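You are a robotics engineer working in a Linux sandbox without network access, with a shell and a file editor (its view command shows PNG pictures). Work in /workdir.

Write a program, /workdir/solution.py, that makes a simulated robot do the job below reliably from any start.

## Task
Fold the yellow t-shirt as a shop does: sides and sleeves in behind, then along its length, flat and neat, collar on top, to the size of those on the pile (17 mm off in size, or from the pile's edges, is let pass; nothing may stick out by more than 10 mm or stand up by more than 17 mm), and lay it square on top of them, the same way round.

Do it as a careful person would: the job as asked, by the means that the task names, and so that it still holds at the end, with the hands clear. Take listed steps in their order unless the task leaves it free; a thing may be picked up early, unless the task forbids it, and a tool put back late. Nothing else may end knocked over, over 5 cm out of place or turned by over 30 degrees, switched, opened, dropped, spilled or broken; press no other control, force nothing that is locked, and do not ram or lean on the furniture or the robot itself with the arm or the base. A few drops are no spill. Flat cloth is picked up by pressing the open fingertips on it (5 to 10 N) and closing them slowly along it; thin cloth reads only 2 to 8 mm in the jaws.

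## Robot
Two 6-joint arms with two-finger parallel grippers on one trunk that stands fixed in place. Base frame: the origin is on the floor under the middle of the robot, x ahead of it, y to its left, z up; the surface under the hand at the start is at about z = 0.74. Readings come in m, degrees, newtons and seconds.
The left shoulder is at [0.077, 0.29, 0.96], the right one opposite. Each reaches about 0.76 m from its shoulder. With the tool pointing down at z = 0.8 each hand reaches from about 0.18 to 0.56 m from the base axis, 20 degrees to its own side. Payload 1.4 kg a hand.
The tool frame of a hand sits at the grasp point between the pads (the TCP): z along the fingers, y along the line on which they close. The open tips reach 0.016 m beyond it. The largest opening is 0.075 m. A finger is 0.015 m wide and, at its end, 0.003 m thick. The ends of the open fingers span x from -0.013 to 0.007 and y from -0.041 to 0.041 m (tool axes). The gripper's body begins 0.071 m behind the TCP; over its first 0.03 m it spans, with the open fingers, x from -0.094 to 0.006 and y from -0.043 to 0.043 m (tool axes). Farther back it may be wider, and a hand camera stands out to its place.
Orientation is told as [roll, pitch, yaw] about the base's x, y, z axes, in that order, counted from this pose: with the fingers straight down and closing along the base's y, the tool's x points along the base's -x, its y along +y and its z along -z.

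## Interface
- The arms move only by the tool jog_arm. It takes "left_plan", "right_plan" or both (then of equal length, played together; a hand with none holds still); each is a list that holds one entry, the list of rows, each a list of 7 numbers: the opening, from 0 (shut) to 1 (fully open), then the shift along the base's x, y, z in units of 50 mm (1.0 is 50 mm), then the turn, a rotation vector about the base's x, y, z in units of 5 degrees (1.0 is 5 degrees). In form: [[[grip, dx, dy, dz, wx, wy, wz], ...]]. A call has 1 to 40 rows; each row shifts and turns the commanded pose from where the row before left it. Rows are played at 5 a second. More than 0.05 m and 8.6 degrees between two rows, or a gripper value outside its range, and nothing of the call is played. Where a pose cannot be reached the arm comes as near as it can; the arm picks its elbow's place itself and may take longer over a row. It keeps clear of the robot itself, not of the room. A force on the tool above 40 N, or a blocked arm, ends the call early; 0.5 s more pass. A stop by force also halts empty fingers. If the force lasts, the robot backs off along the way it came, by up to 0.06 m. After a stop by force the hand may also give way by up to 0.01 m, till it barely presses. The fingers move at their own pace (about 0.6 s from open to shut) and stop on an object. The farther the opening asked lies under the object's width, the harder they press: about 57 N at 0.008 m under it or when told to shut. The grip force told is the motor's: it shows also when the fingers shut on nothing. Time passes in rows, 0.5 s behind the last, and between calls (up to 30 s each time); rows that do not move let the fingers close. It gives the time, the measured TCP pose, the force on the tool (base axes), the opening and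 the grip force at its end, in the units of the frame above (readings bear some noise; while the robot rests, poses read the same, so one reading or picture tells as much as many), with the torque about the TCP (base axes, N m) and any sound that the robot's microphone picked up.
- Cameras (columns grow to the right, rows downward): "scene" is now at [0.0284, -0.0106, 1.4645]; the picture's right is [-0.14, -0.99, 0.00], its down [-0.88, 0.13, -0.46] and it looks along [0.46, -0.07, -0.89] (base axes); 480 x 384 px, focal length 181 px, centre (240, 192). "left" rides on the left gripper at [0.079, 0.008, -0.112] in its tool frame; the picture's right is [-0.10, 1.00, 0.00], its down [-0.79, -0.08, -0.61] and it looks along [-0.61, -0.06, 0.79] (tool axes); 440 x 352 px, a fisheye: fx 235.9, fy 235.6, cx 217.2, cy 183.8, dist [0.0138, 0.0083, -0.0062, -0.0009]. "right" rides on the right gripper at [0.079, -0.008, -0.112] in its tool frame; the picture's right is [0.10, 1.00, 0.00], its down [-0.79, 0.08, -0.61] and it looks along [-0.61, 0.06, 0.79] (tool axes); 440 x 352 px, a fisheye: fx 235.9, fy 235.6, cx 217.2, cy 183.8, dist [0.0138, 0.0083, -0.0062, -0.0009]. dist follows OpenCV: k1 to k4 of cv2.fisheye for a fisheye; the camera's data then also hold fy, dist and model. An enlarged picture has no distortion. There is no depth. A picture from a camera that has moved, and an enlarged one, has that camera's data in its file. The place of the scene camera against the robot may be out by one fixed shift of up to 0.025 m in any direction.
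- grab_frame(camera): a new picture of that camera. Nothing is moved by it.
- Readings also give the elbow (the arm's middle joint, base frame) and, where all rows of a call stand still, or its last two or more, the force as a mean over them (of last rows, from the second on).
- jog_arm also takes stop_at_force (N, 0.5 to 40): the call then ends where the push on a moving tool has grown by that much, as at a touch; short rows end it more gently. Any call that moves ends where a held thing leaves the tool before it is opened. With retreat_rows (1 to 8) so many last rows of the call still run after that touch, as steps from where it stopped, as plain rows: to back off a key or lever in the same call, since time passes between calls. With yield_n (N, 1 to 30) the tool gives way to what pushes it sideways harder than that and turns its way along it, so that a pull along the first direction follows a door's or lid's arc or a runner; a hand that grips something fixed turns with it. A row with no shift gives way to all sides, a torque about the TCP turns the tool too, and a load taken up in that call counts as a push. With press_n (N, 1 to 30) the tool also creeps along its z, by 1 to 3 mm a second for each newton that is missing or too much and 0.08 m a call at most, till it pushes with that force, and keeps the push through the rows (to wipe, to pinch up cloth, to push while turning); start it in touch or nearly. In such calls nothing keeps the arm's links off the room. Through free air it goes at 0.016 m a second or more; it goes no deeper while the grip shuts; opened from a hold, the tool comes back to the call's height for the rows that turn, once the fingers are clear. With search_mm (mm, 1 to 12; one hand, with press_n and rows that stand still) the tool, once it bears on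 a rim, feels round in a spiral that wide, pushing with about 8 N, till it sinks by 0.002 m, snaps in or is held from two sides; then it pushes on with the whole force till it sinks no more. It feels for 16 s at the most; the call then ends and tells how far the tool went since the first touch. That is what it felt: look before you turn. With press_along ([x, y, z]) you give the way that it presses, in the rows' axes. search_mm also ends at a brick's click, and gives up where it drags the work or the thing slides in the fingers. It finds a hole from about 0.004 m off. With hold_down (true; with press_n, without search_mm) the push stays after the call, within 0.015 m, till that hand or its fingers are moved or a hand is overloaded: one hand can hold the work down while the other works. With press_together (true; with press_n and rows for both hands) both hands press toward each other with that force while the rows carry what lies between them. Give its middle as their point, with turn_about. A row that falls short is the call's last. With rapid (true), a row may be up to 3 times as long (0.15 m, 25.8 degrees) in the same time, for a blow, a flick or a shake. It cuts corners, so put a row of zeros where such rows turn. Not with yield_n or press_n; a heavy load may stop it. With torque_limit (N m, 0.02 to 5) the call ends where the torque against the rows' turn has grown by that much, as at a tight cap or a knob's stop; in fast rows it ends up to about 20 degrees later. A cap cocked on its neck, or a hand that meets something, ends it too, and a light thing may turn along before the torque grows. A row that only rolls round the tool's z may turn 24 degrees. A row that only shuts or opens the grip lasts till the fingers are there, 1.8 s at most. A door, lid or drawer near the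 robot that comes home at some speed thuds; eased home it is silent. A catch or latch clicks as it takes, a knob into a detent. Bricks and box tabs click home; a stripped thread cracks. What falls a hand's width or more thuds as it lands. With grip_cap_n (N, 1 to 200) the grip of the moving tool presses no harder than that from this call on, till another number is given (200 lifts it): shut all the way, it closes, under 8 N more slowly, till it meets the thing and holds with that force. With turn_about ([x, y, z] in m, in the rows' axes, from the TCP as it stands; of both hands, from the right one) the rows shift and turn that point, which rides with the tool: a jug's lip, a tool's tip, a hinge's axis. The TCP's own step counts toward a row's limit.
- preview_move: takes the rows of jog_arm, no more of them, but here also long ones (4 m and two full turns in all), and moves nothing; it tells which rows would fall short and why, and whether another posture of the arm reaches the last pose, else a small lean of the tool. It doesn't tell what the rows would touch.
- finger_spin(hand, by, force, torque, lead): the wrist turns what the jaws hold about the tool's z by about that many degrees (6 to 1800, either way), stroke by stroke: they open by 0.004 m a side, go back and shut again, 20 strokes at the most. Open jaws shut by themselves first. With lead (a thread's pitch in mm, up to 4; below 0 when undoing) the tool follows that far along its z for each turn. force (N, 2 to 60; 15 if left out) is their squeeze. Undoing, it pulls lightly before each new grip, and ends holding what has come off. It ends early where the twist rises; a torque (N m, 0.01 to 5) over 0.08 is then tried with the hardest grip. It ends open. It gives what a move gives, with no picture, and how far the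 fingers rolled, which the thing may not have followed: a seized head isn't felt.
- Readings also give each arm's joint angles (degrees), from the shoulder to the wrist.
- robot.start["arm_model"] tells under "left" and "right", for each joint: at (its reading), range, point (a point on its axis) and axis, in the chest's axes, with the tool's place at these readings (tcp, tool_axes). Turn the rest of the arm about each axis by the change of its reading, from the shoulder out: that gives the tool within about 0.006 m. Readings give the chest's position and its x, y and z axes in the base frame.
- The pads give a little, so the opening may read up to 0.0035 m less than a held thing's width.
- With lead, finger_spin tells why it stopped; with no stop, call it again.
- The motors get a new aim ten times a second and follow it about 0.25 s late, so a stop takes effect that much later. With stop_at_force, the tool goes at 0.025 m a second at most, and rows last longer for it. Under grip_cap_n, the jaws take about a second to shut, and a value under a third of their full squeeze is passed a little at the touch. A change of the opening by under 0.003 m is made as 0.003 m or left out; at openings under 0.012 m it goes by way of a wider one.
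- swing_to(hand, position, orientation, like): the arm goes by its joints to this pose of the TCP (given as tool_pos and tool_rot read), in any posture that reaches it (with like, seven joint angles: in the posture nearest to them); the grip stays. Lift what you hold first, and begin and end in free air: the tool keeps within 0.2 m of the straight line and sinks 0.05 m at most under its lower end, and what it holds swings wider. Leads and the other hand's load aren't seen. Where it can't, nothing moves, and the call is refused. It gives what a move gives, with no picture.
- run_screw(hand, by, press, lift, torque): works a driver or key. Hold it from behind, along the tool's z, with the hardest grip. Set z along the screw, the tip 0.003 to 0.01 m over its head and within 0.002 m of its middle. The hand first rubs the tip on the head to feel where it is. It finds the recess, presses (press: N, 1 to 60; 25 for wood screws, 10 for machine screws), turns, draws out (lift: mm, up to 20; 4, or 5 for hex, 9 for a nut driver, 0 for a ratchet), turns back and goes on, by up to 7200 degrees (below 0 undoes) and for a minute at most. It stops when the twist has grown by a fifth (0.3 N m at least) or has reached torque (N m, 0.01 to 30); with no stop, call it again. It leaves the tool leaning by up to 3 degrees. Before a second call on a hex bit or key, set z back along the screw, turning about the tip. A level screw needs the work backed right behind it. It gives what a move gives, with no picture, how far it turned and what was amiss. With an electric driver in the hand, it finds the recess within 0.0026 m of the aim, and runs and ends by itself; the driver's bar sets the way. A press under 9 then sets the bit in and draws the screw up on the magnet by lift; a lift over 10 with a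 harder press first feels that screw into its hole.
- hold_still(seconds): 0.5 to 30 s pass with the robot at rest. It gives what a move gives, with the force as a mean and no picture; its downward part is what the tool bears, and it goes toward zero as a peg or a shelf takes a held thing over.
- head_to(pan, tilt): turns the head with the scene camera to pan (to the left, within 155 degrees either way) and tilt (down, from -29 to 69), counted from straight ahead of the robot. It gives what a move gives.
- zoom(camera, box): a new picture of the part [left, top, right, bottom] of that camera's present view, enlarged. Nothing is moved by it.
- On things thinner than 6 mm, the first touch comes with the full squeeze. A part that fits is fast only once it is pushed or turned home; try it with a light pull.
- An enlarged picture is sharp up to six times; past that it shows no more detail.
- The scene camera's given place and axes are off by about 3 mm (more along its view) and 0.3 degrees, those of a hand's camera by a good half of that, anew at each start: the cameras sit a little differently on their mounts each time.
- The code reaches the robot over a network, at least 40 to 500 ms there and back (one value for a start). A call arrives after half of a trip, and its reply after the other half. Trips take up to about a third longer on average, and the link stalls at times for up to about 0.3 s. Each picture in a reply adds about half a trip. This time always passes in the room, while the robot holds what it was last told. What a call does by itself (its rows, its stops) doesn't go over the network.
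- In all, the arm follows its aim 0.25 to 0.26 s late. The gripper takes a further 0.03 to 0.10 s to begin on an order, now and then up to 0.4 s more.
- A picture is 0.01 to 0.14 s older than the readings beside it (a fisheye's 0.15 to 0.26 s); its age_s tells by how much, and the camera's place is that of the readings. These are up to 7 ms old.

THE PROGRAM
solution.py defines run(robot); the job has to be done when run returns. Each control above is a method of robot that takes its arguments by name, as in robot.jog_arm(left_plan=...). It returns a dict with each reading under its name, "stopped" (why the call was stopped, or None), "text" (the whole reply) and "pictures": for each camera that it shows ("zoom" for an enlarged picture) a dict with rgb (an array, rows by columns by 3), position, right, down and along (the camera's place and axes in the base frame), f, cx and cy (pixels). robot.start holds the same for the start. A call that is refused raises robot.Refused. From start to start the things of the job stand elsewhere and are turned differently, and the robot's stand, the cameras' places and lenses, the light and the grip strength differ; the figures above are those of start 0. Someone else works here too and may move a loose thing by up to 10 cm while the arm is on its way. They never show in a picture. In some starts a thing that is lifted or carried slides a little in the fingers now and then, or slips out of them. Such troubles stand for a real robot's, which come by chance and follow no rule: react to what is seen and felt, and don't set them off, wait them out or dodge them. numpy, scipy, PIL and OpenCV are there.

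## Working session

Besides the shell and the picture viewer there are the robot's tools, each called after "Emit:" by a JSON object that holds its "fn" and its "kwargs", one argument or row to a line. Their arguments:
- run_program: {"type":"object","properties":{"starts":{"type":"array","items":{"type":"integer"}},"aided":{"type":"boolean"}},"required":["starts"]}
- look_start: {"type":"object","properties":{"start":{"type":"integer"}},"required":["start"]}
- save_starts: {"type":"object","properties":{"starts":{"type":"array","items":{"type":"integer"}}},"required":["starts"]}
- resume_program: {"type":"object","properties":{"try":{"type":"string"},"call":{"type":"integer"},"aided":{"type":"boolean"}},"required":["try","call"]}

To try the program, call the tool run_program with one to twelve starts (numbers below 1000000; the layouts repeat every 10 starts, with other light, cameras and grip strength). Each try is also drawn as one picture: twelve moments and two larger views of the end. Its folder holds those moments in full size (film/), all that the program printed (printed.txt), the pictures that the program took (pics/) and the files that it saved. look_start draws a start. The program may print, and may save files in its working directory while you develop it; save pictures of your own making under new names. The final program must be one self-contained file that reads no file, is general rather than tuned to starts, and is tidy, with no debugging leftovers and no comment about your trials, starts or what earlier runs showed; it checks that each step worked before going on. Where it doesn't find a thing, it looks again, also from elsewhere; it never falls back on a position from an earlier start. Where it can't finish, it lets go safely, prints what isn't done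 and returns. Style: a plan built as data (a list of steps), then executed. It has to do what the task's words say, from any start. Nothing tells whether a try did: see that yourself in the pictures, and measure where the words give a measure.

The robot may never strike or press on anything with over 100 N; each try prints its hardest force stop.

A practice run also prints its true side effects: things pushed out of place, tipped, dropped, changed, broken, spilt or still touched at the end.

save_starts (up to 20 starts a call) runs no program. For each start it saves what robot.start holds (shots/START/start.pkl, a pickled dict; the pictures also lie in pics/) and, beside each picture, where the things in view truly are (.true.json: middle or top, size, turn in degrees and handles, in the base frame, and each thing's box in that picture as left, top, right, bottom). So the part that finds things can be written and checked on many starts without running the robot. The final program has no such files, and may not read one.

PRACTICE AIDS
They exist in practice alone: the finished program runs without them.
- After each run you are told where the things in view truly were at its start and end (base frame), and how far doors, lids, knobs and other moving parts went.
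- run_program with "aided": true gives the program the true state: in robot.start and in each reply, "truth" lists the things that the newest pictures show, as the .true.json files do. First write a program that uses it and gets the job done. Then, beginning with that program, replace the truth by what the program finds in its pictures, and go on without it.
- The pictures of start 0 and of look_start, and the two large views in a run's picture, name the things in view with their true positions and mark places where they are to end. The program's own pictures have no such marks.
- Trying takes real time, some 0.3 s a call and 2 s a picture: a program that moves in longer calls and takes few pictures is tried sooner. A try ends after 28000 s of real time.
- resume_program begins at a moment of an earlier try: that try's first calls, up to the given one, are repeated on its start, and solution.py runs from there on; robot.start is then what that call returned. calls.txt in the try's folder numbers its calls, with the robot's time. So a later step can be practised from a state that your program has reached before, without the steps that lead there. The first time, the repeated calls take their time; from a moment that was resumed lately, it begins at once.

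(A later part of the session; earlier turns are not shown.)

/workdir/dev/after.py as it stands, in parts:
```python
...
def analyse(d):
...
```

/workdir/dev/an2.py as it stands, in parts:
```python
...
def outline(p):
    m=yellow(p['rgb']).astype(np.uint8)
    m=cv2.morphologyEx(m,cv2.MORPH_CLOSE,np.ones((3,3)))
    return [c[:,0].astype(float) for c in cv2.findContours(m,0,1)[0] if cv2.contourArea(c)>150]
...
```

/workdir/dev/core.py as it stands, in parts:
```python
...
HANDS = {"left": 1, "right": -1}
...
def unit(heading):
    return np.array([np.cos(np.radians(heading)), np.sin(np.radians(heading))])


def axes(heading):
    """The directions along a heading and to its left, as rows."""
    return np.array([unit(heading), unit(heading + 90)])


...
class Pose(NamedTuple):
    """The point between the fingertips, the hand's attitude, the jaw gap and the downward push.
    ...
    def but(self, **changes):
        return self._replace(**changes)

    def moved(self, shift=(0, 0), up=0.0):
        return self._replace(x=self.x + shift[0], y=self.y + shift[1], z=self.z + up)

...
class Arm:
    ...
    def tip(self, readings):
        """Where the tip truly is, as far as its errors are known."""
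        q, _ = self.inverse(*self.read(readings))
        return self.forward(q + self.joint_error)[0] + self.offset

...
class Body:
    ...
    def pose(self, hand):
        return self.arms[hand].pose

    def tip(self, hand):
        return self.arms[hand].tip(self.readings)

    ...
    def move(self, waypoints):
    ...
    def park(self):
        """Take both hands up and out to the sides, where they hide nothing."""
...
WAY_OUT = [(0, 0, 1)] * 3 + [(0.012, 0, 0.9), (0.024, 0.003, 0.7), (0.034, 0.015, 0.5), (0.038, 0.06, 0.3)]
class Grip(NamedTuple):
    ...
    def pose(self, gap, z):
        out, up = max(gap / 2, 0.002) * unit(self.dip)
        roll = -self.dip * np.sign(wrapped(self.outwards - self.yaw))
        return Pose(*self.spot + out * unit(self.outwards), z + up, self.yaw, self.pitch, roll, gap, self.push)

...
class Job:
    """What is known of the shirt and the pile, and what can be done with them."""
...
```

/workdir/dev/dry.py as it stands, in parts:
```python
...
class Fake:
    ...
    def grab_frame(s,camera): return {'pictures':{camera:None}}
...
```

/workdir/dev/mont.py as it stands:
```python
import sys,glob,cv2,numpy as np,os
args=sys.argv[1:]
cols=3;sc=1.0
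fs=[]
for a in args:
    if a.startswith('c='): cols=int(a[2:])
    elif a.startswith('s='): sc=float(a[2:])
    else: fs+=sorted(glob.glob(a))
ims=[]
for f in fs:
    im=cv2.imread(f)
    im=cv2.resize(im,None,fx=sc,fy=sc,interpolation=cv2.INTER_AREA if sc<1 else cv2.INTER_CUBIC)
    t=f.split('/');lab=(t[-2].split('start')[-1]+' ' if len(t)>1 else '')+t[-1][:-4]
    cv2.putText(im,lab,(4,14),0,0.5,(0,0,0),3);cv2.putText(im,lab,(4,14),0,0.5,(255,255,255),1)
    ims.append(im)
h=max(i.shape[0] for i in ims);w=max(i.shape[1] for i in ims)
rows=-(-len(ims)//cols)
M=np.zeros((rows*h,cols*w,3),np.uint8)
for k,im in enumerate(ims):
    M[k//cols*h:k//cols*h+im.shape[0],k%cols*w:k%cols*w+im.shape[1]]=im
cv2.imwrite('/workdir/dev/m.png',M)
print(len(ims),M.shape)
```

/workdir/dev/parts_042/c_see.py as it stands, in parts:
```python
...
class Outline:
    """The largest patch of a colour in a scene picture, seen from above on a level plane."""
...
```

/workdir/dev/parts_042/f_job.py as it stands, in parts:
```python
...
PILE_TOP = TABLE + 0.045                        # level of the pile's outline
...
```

View /workdir/dev/m.png

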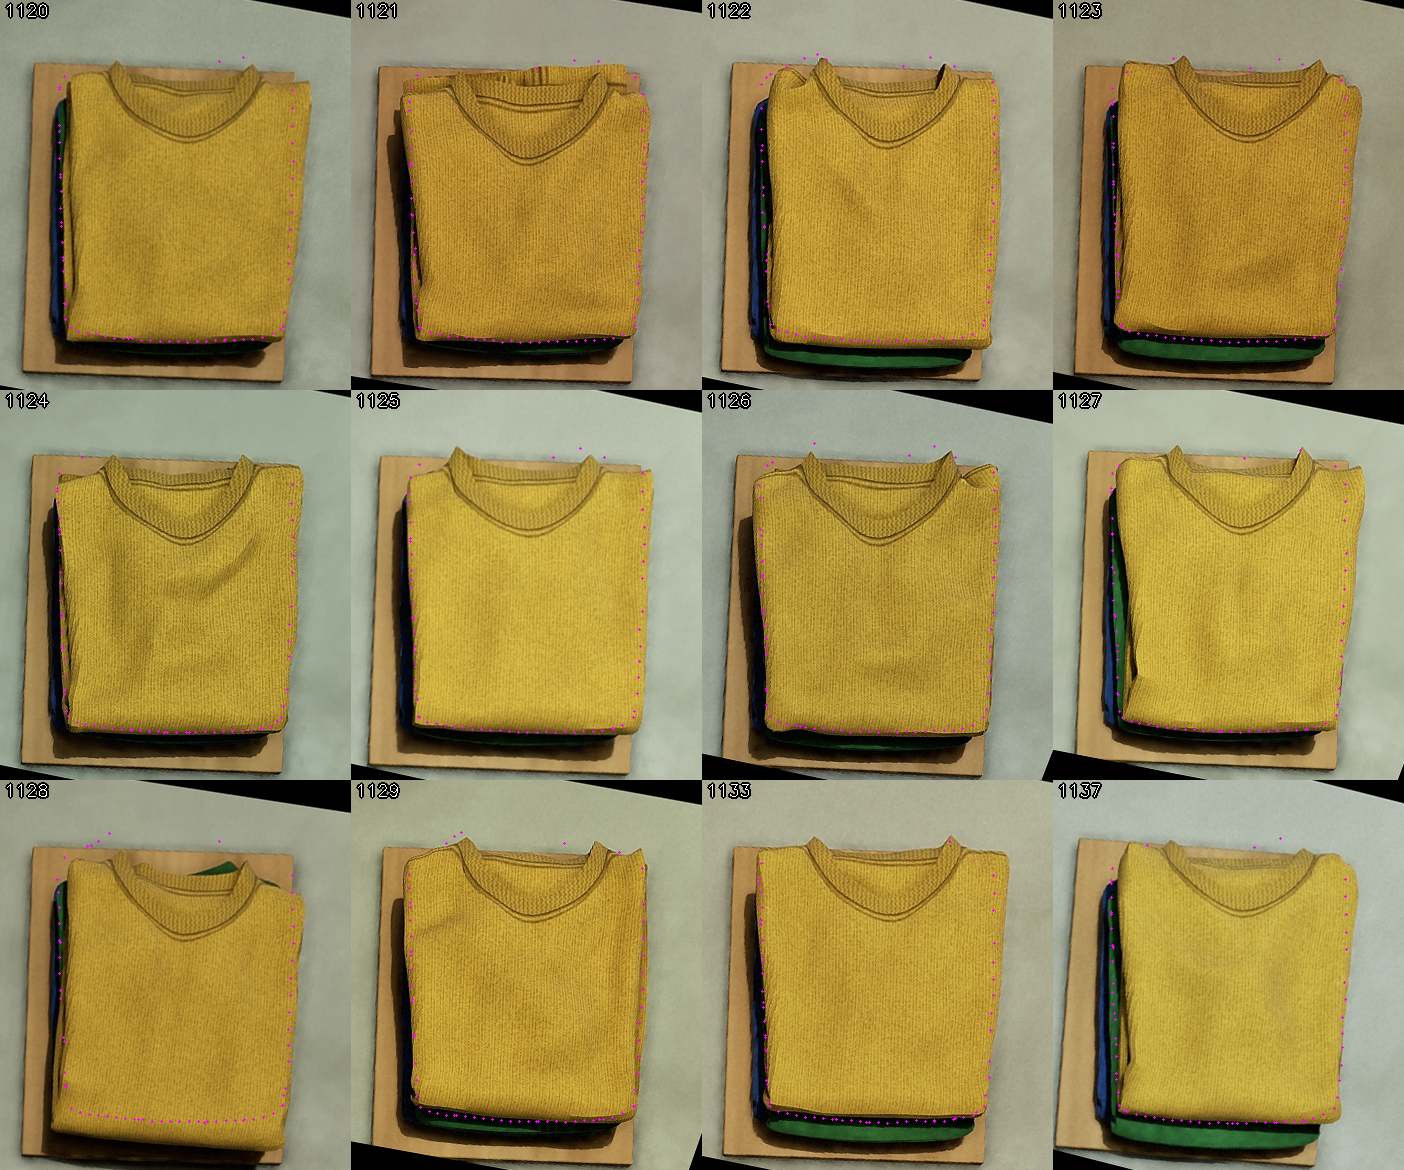

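```bash
cd /workdir; python dev/after.py drift 'runs/042*' >/dev/null; cp dev/m.png dev/m1.png; ls runs/042_start1128/pics/*.png | sed -n '/11[0-9]_/,/14[0-9]_/p' | xargs -n1 basename | tr '\n' ' '; python dev/mont.py c=3 s=1 'runs/042_start1128/pics/12[0-9]_zoom.png' 'runs/042_start1128/pics/1[12][0-9]_left.png' 'runs/042_start1128/pics/1[12][0-9]_right.png' 'runs/042_start1128/pics/13[0-5]_zoom.png'
```

```text
110_scene.png 111_zoom.png 113_zoom.png 117_scene.png 118_zoom.png 119_scene.png 120_zoom.png 121_scene.png 122_zoom.png 124_zoom.png 125_left.png 126_right.png 130_zoom.png 135_scene.png 136_zoom.png 138_scene.png 139_zoom.png 141_zoom.png 6 (768, 1440, 3)
```

View /workdir/dev/m1.png

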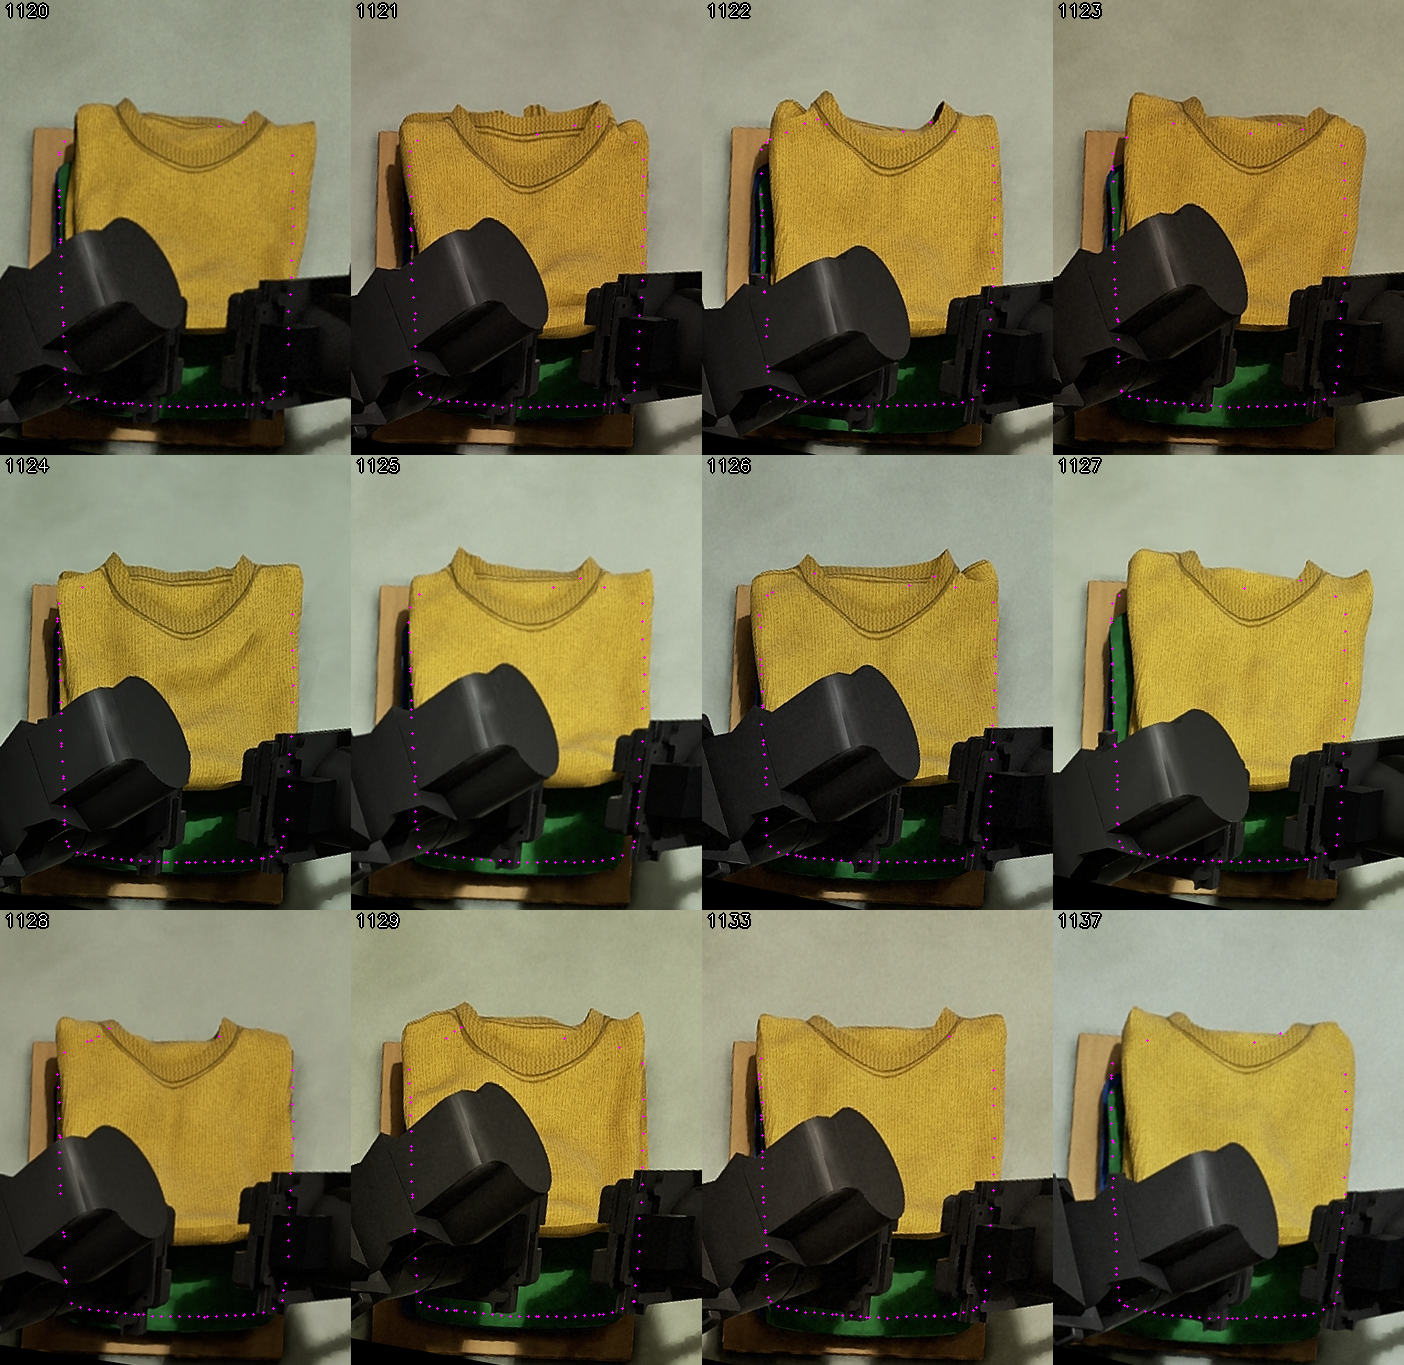

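View /workdir/dev/m.png

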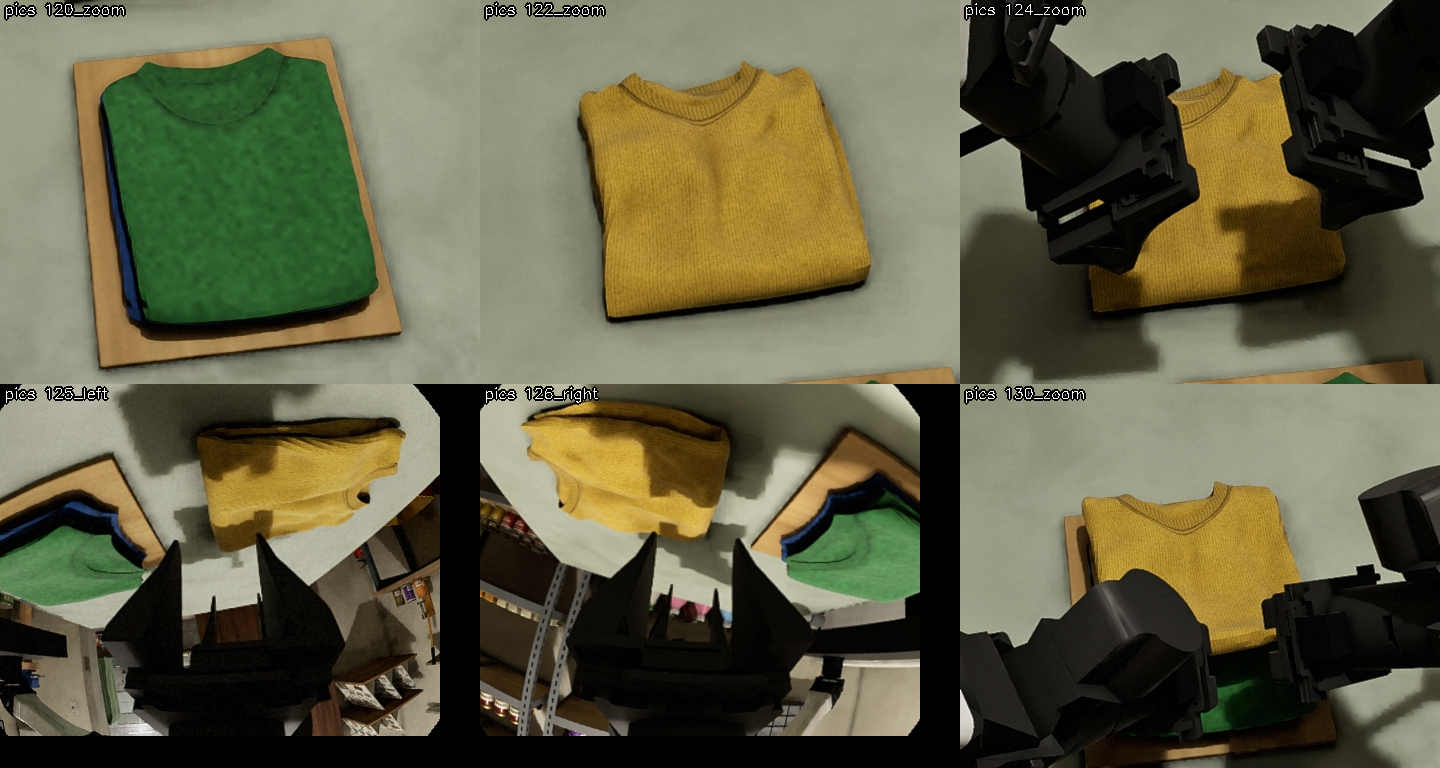

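```bash
cd /workdir; cp solution.py dev/final_042.py; cat > solution.py <<'E'
import sys; sys.path.insert(0,'/workdir/dev')
from core import *
import core
def run(robot):
    job=Job(robot);b=job.body
    def snap():
        robot.zoom(camera='scene',box=[175,165,315,277])
        for h in HANDS: robot.grab_frame(camera=h)
    print({h:(np.round(b.pose(h),3).tolist(),robot.start[h+'_opening']) for h in HANDS})
    snap()
    P={h:b.pose(h).but(gap=.018) for h in HANDS}
    W={h:[p.moved(o*unit(189),u).but(roll=k*p.roll) for o,u,k in WAY_OUT] for h,p in P.items()}
    for i,j in (0,3),(3,4),(4,5),(5,7):
        b.move({h:w[i:j] for h,w in W.items()});snap()
        print([(round(b.readings[h+'_opening'],4),b.readings[h+'_grasp_force']) for h in HANDS])
    b.park();robot.zoom(camera='scene',box=[175,165,315,277])
E
```

```text
(no output)
```

Emit:
{"fn": "resume_program", "kwargs": {
  "try": "042_start1128",
  "call": 109
}}

```text
start 1128: the program ran to its end; ended at 208 s after 21 calls; force stops 0; side effects: shirt board was pushed out of place; picture: runs/043_start1128/film.png
truly, at the start (base frame, m): yellow t-shirt middle [0.513, 0.041, 0.742], its own corners (two of the hem, then the upper outer ends) [[0.239, -0.039, 0.742], [0.35, 0.275, 0.742], [0.705, 0.24, 0.743], [0.537, -0.235, 0.743]], the middle of its top edge [0.704, -0.027, 0.742], 100% lying open; folded green t-shirt middle [0.412, -0.434, 0.78], turned -89.0 degrees; folded blue t-shirt middle [0.422, -0.43, 0.759], turned -92.0 degrees; linen board middle [0.417, -0.429, 0.744], turned -91.0 degrees
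truly, at the end (base frame, m): yellow t-shirt middle [0.344, -0.068, 0.803], its own corners (two of the hem, then the upper outer ends) [[0.427, -0.05, 0.8], [0.431, -0.1, 0.8], [0.346, -0.105, 0.8], [0.363, -0.013, 0.799]], the middle of its top edge [0.457, -0.056, 0.792], 27% lying open
{'left': ([0.271, -0.003, 0.819, -82.264, 30.454, 29.054, 0.0, 0.0], 0.0068), 'right': ([0.289, -0.13, 0.83, 100.663, 32.896, -30.825, 0.0, 0.0], 0.0071)}
[(0.0177, 0.4), (0.0184, 0.1)]
[(0.0177, 0.0), (0.0184, 0.3)]
[(0.0177, 0.0), (0.0184, 0.1)]
[(0.0177, 0.1), (0.0184, 0.1)]
```

```bash
cd /workdir; ls runs/043_start1128/pics | grep png | tail -17 | tr '\n' ' '; python - <<'E'
import glob,cv2,numpy as np
d='/workdir/runs/043_start1128/pics/'
Z=sorted(glob.glob(d+'*_zoom.png'))[-6:];L=sorted(glob.glob(d+'*_left.png'))[-5:];R=sorted(glob.glob(d+'*_right.png'))[-5:]
def g(f,gam=.6):
    im=cv2.resize(cv2.imread(f),(340,272));return (255*(im/255.)**gam).astype('u1')
rows=[np.hstack([g(f) for f in F]) for F in(Z[:4]+Z[-1:],L,R)]
cv2.imwrite('/workdir/dev/m.png',np.vstack(rows))
E
```

```text
136_zoom.png 137_left.png 138_right.png 141_zoom.png 142_left.png 143_right.png 145_zoom.png 146_left.png 147_right.png 149_zoom.png 150_left.png 151_right.png 153_zoom.png 154_left.png 155_right.png 157_zoom.png 
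```

View /workdir/dev/m.png

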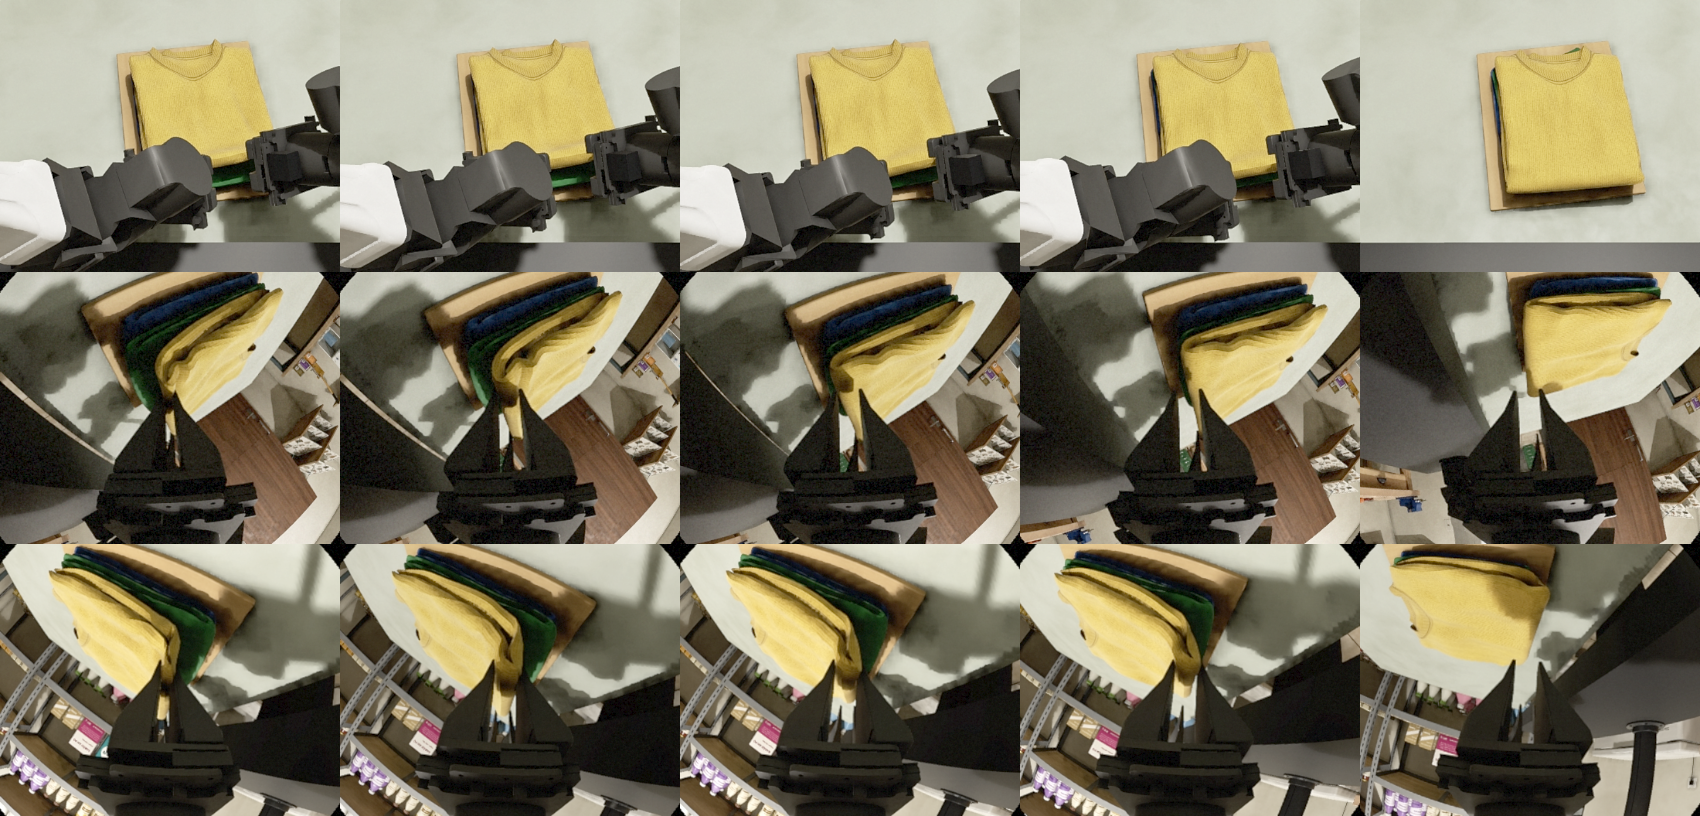

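```bash
cd /workdir; sed -i 's/but(gap=.018)/but(gap=.036)/' solution.py; cat > dev/relview.py <<'E'
import glob,cv2,numpy as np,sys
d=sys.argv[1]+'/pics/'
Z=sorted(glob.glob(d+'*_zoom.png'))[-6:];L=sorted(glob.glob(d+'*_left.png'))[-5:];R=sorted(glob.glob(d+'*_right.png'))[-5:]
def g(f,gam=.6):
    im=cv2.resize(cv2.imread(f),(340,272));return (255*(im/255.)**gam).astype('u1')
rows=[np.hstack([g(f) for f in F]) for F in(Z[:4]+Z[-1:],L,R)]
cv2.imwrite('/workdir/dev/m.png',np.vstack(rows))
E
```

```text
(no output)
```

Emit:
{"fn": "resume_program", "kwargs": {
  "try": "042_start1128",
  "call": 109
}}

```text
start 1128: the program ran to its end; ended at 204 s after 21 calls; force stops 0; side effects: shirt board was pushed out of place; picture: runs/044_start1128/film.png
truly, at the start (base frame, m): yellow t-shirt middle [0.513, 0.041, 0.742], its own corners (two of the hem, then the upper outer ends) [[0.239, -0.039, 0.742], [0.35, 0.275, 0.742], [0.705, 0.24, 0.743], [0.537, -0.235, 0.743]], the middle of its top edge [0.704, -0.027, 0.742], 100% lying open; folded green t-shirt middle [0.412, -0.434, 0.78], turned -89.0 degrees; folded blue t-shirt middle [0.422, -0.43, 0.759], turned -92.0 degrees; linen board middle [0.417, -0.429, 0.744], turned -91.0 degrees
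truly, at the end (base frame, m): yellow t-shirt middle [0.352, -0.064, 0.804], its own corners (two of the hem, then the upper outer ends) [[0.433, -0.043, 0.8], [0.44, -0.091, 0.799], [0.356, -0.101, 0.8], [0.367, -0.009, 0.799]], the middle of its top edge [0.465, -0.044, 0.792], 28% lying open
{'left': ([0.271, -0.003, 0.819, -82.264, 30.454, 29.054, 0.0, 0.0], 0.0068), 'right': ([0.289, -0.13, 0.83, 100.663, 32.896, -30.825, 0.0, 0.0], 0.0071)}
[(0.0357, 0.1), (0.036, 0.0)]
[(0.0357, 0.0), (0.036, 0.0)]
[(0.0357, 0.0), (0.036, 0.0)]
[(0.0357, 0.1), (0.036, 0.1)]
```

```bash
cd /workdir; python dev/relview.py runs/044_start1128
```

```text
(no output)
```

View /workdir/dev/m.png

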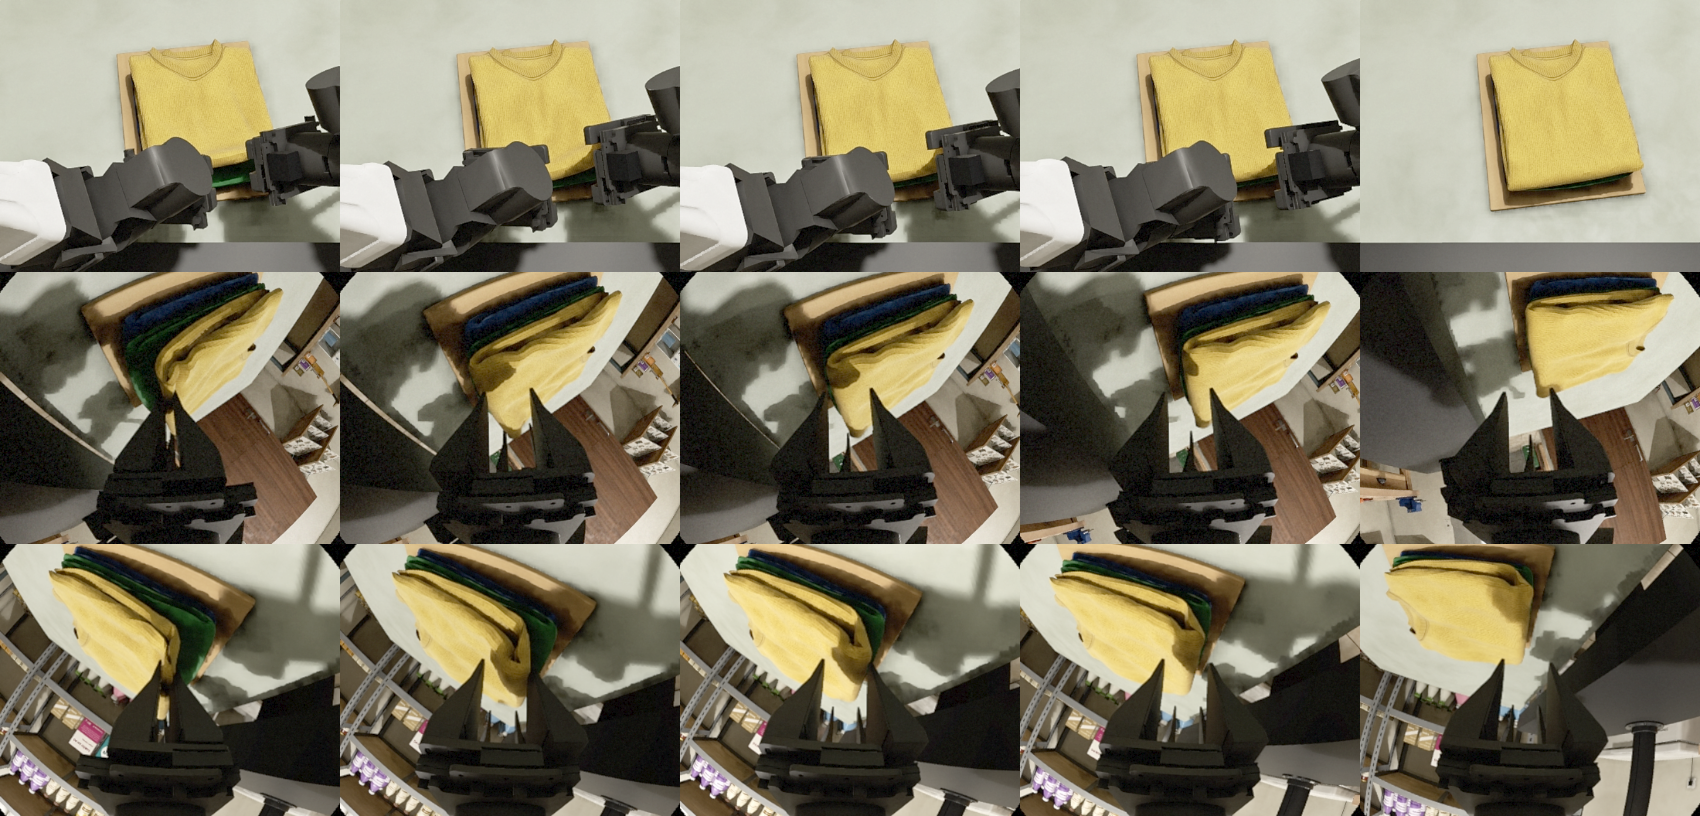

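```bash
cd /workdir; cat > solution.py <<'E'
import sys; sys.path.insert(0,'/workdir/dev')
from core import *
import core
def run(robot):
    job=Job(robot);b=job.body
    def top(tag):
        r=robot.zoom(camera='scene',box=[175,165,315,277])
        for t in r['truth']:
            if 'yellow' in t['name']: print(tag,t['top_z'],t['centre'],t['corners'])
            if 'green' in t['name']: print('   green',t['centre'])
    P={h:b.pose(h).but(gap=.036) for h in HANDS}
    W={h:[p.moved(o*unit(189),u).but(roll=k*p.roll) for o,u,k in WAY_OUT] for h,p in P.items()}
    b.move(W);b.park();top('released')
    c=np.array([.357,-.064])
    def pat(along,across):
        w={}
        for h,s in HANDS.items():
            p=Pose(*c+np.array([along,s*across])@axes(10),.808,10-90*s,28,0,0,3)
            w[h]=[p.but(z=.88,push=0),p.but(z=.835,push=0),p.but(z=.82,push=0),p,p,p.but(z=.82,push=0),p.but(z=.86,push=0)]
        b.move({h:v[:5] for h,v in w.items()});print('  tips',[b.tip(h).round(3) for h in HANDS])
        for h in HANDS: robot.grab_frame(camera=h)
        b.move({h:v[5:] for h,v in w.items()});b.park();top(f'pat {along}')
    pat(-.085,.06);pat(-.04,.055);pat(.02,.055)
E
```

```text
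(no output)
```

Emit:
{"fn": "resume_program", "kwargs": {
  "try": "042_start1128",
  "call": 109,
  "aided": true
}}

```text
start 1128: the program ran to its end; ended at 231 s after 21 calls; force stops 0; side effects: shirt board was pushed out of place; picture: runs/045_start1128/film.png
truly, at the start (base frame, m): yellow t-shirt middle [0.513, 0.041, 0.742], its own corners (two of the hem, then the upper outer ends) [[0.239, -0.039, 0.742], [0.35, 0.275, 0.742], [0.705, 0.24, 0.743], [0.537, -0.235, 0.743]], the middle of its top edge [0.704, -0.027, 0.742], 100% lying open; folded green t-shirt middle [0.412, -0.434, 0.78], turned -89.0 degrees; folded blue t-shirt middle [0.422, -0.43, 0.759], turned -92.0 degrees; linen board middle [0.417, -0.429, 0.744], turned -91.0 degrees
truly, at the end (base frame, m): yellow t-shirt middle [0.35, -0.064, 0.803], its own corners (two of the hem, then the upper outer ends) [[0.433, -0.043, 0.8], [0.44, -0.092, 0.8], [0.355, -0.101, 0.8], [0.364, -0.008, 0.799]], the middle of its top edge [0.458, -0.042, 0.792], 28% lying open
released 0.825 [0.352, -0.064, 0.804] [[0.244, 0.009, 0.799], [0.273, -0.169, 0.814], [0.466, -0.138, 0.801], [0.445, 0.04, 0.799]]
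  tips [array([ 0.256, -0.006,  0.795]), array([ 0.28 , -0.142,  0.805])]
pat -0.085 0.825 [0.351, -0.064, 0.803] [[0.242, 0.008, 0.796], [0.268, -0.172, 0.802], [0.466, -0.138, 0.802], [0.444, 0.04, 0.801]]
  tips [array([ 0.301, -0.004,  0.795]), array([ 0.325, -0.129,  0.805])]
pat -0.04 0.825 [0.351, -0.064, 0.803] [[0.242, 0.008, 0.795], [0.267, -0.172, 0.801], [0.464, -0.139, 0.803], [0.441, 0.041, 0.803]]
  tips [array([0.363, 0.004, 0.798]), array([ 0.383, -0.118,  0.802])]
pat 0.02 0.822 [0.35, -0.064, 0.803] [[0.242, 0.008, 0.795], [0.267, -0.172, 0.802], [0.464, -0.138, 0.804], [0.437, 0.044, 0.8]]
```

```bash
cd /workdir; cat > dev/steer.py <<'E'
import sys;sys.path.insert(0,'/workdir/dev')
from after import *
np.set_printoptions(precision=1)
R=[]
for d in sorted(sum((glob.glob(a) for a in sys.argv[1:]),[])):
    r=analyse(d);p,s,y=r['pile'],r['shirt'],r['laid']
    O=Outline(r['pics']['drift'],deep_yellow,p.middle-.2,p.middle+.25,PILE_TOP+.028,.001)
    al,ac=axes(p.axis)@(O.points-p.middle).T
    dr=np.percentile(ac[np.abs(al.max()-al-.068)<.033],[5,95]).mean()
    a,c=axes(p.axis)@(y.outline.points-p.middle).T
    lat=lambda k:np.percentile(c[abs(a-k)<.02],[5,95]).mean()
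    far=np.median(al[(abs(ac)<.075)&(al>al.max()-.035)]);near=np.percentile(al[abs(ac)<.03],5)
    ffar=np.median(a[(abs(c)<.075)&(a>a.max()-.035)]);fnear=np.percentile(a[abs(c)<.05],5)
    row=np.r_[dr*1e3,lat(.06)*1e3,lat(-.07)*1e3,y.axis-p.axis,far*1e3,near*1e3,ffar*1e3,fnear*1e3,s.axis-p.axis];R.append(row);print(d[-4:],row)
R=np.array(R);print('drift farlat nearlat head far near ffar fnear head0');print(R.mean(0),R.std(0),sep='\n');print(np.polyfit(R[:,0],R[:,1],1),np.polyfit(R[:,0],R[:,2],1),np.polyfit(R[:,0],R[:,3],1))
E
python dev/steer.py 'runs/042*'; python dev/after.py shirt 'runs/042*' >/dev/null
```

```text
1120 [  -9.8   -9.7   -2.    -3.3  109.3  -52.4   89.5 -112.7    1.2]
1121 [   0.8    1.2    0.2    0.7  113.2  -57.6   96.6 -111.1   -1.2]
1122 [  -6.3   -4.7   -3.2   -0.9  110.6  -50.    87.7 -116.1   -2.4]
1123 [ -11.8   -8.6    1.    -4.   111.4  -48.8   94.7 -108.2   -0.4]
1124 [  -2.6   -2.8   -0.9   -0.7  110.4  -55.6   88.5 -113.3   -0.6]
1125 [  -2.9   -2.8   -2.1   -0.2  111.3  -53.3   90.6 -112.5    0.4]
1126 [   2.     0.7   -1.4    0.6  110.4   -0.7   91.9 -114.8    1. ]
1127 [ -15.8   -9.5   -3.5   -2.5  113.4  -56.3   93.6 -111.8   -3.6]
1128 [   0.1   -7.8    2.2   -4.7  106.   -55.6   81.8 -131.4    0.5]
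1129 [   1.5    1.3   -0.3    0.3  116.6  -49.    93.4 -111.6    3.6]
1133 [  -2.5   -3.4   -0.6   -1.2  109.9  -47.5   96.5 -108.4    0.1]
1137 [  -7.5   -7.4   -0.4   -3.1  106.8   -1.1   85.9 -112.    -5.2]
drift farlat nearlat head far near ffar fnear head0
[  -4.6   -4.5   -0.9   -1.6  110.8  -44.    90.9 -113.7   -0.5]
[ 5.5  4.   1.6  1.8  2.7 19.5  4.3  5.8  2.2]
[ 0.6 -1.7] [ 0.1 -0.4] [ 0.2 -0.7]
```

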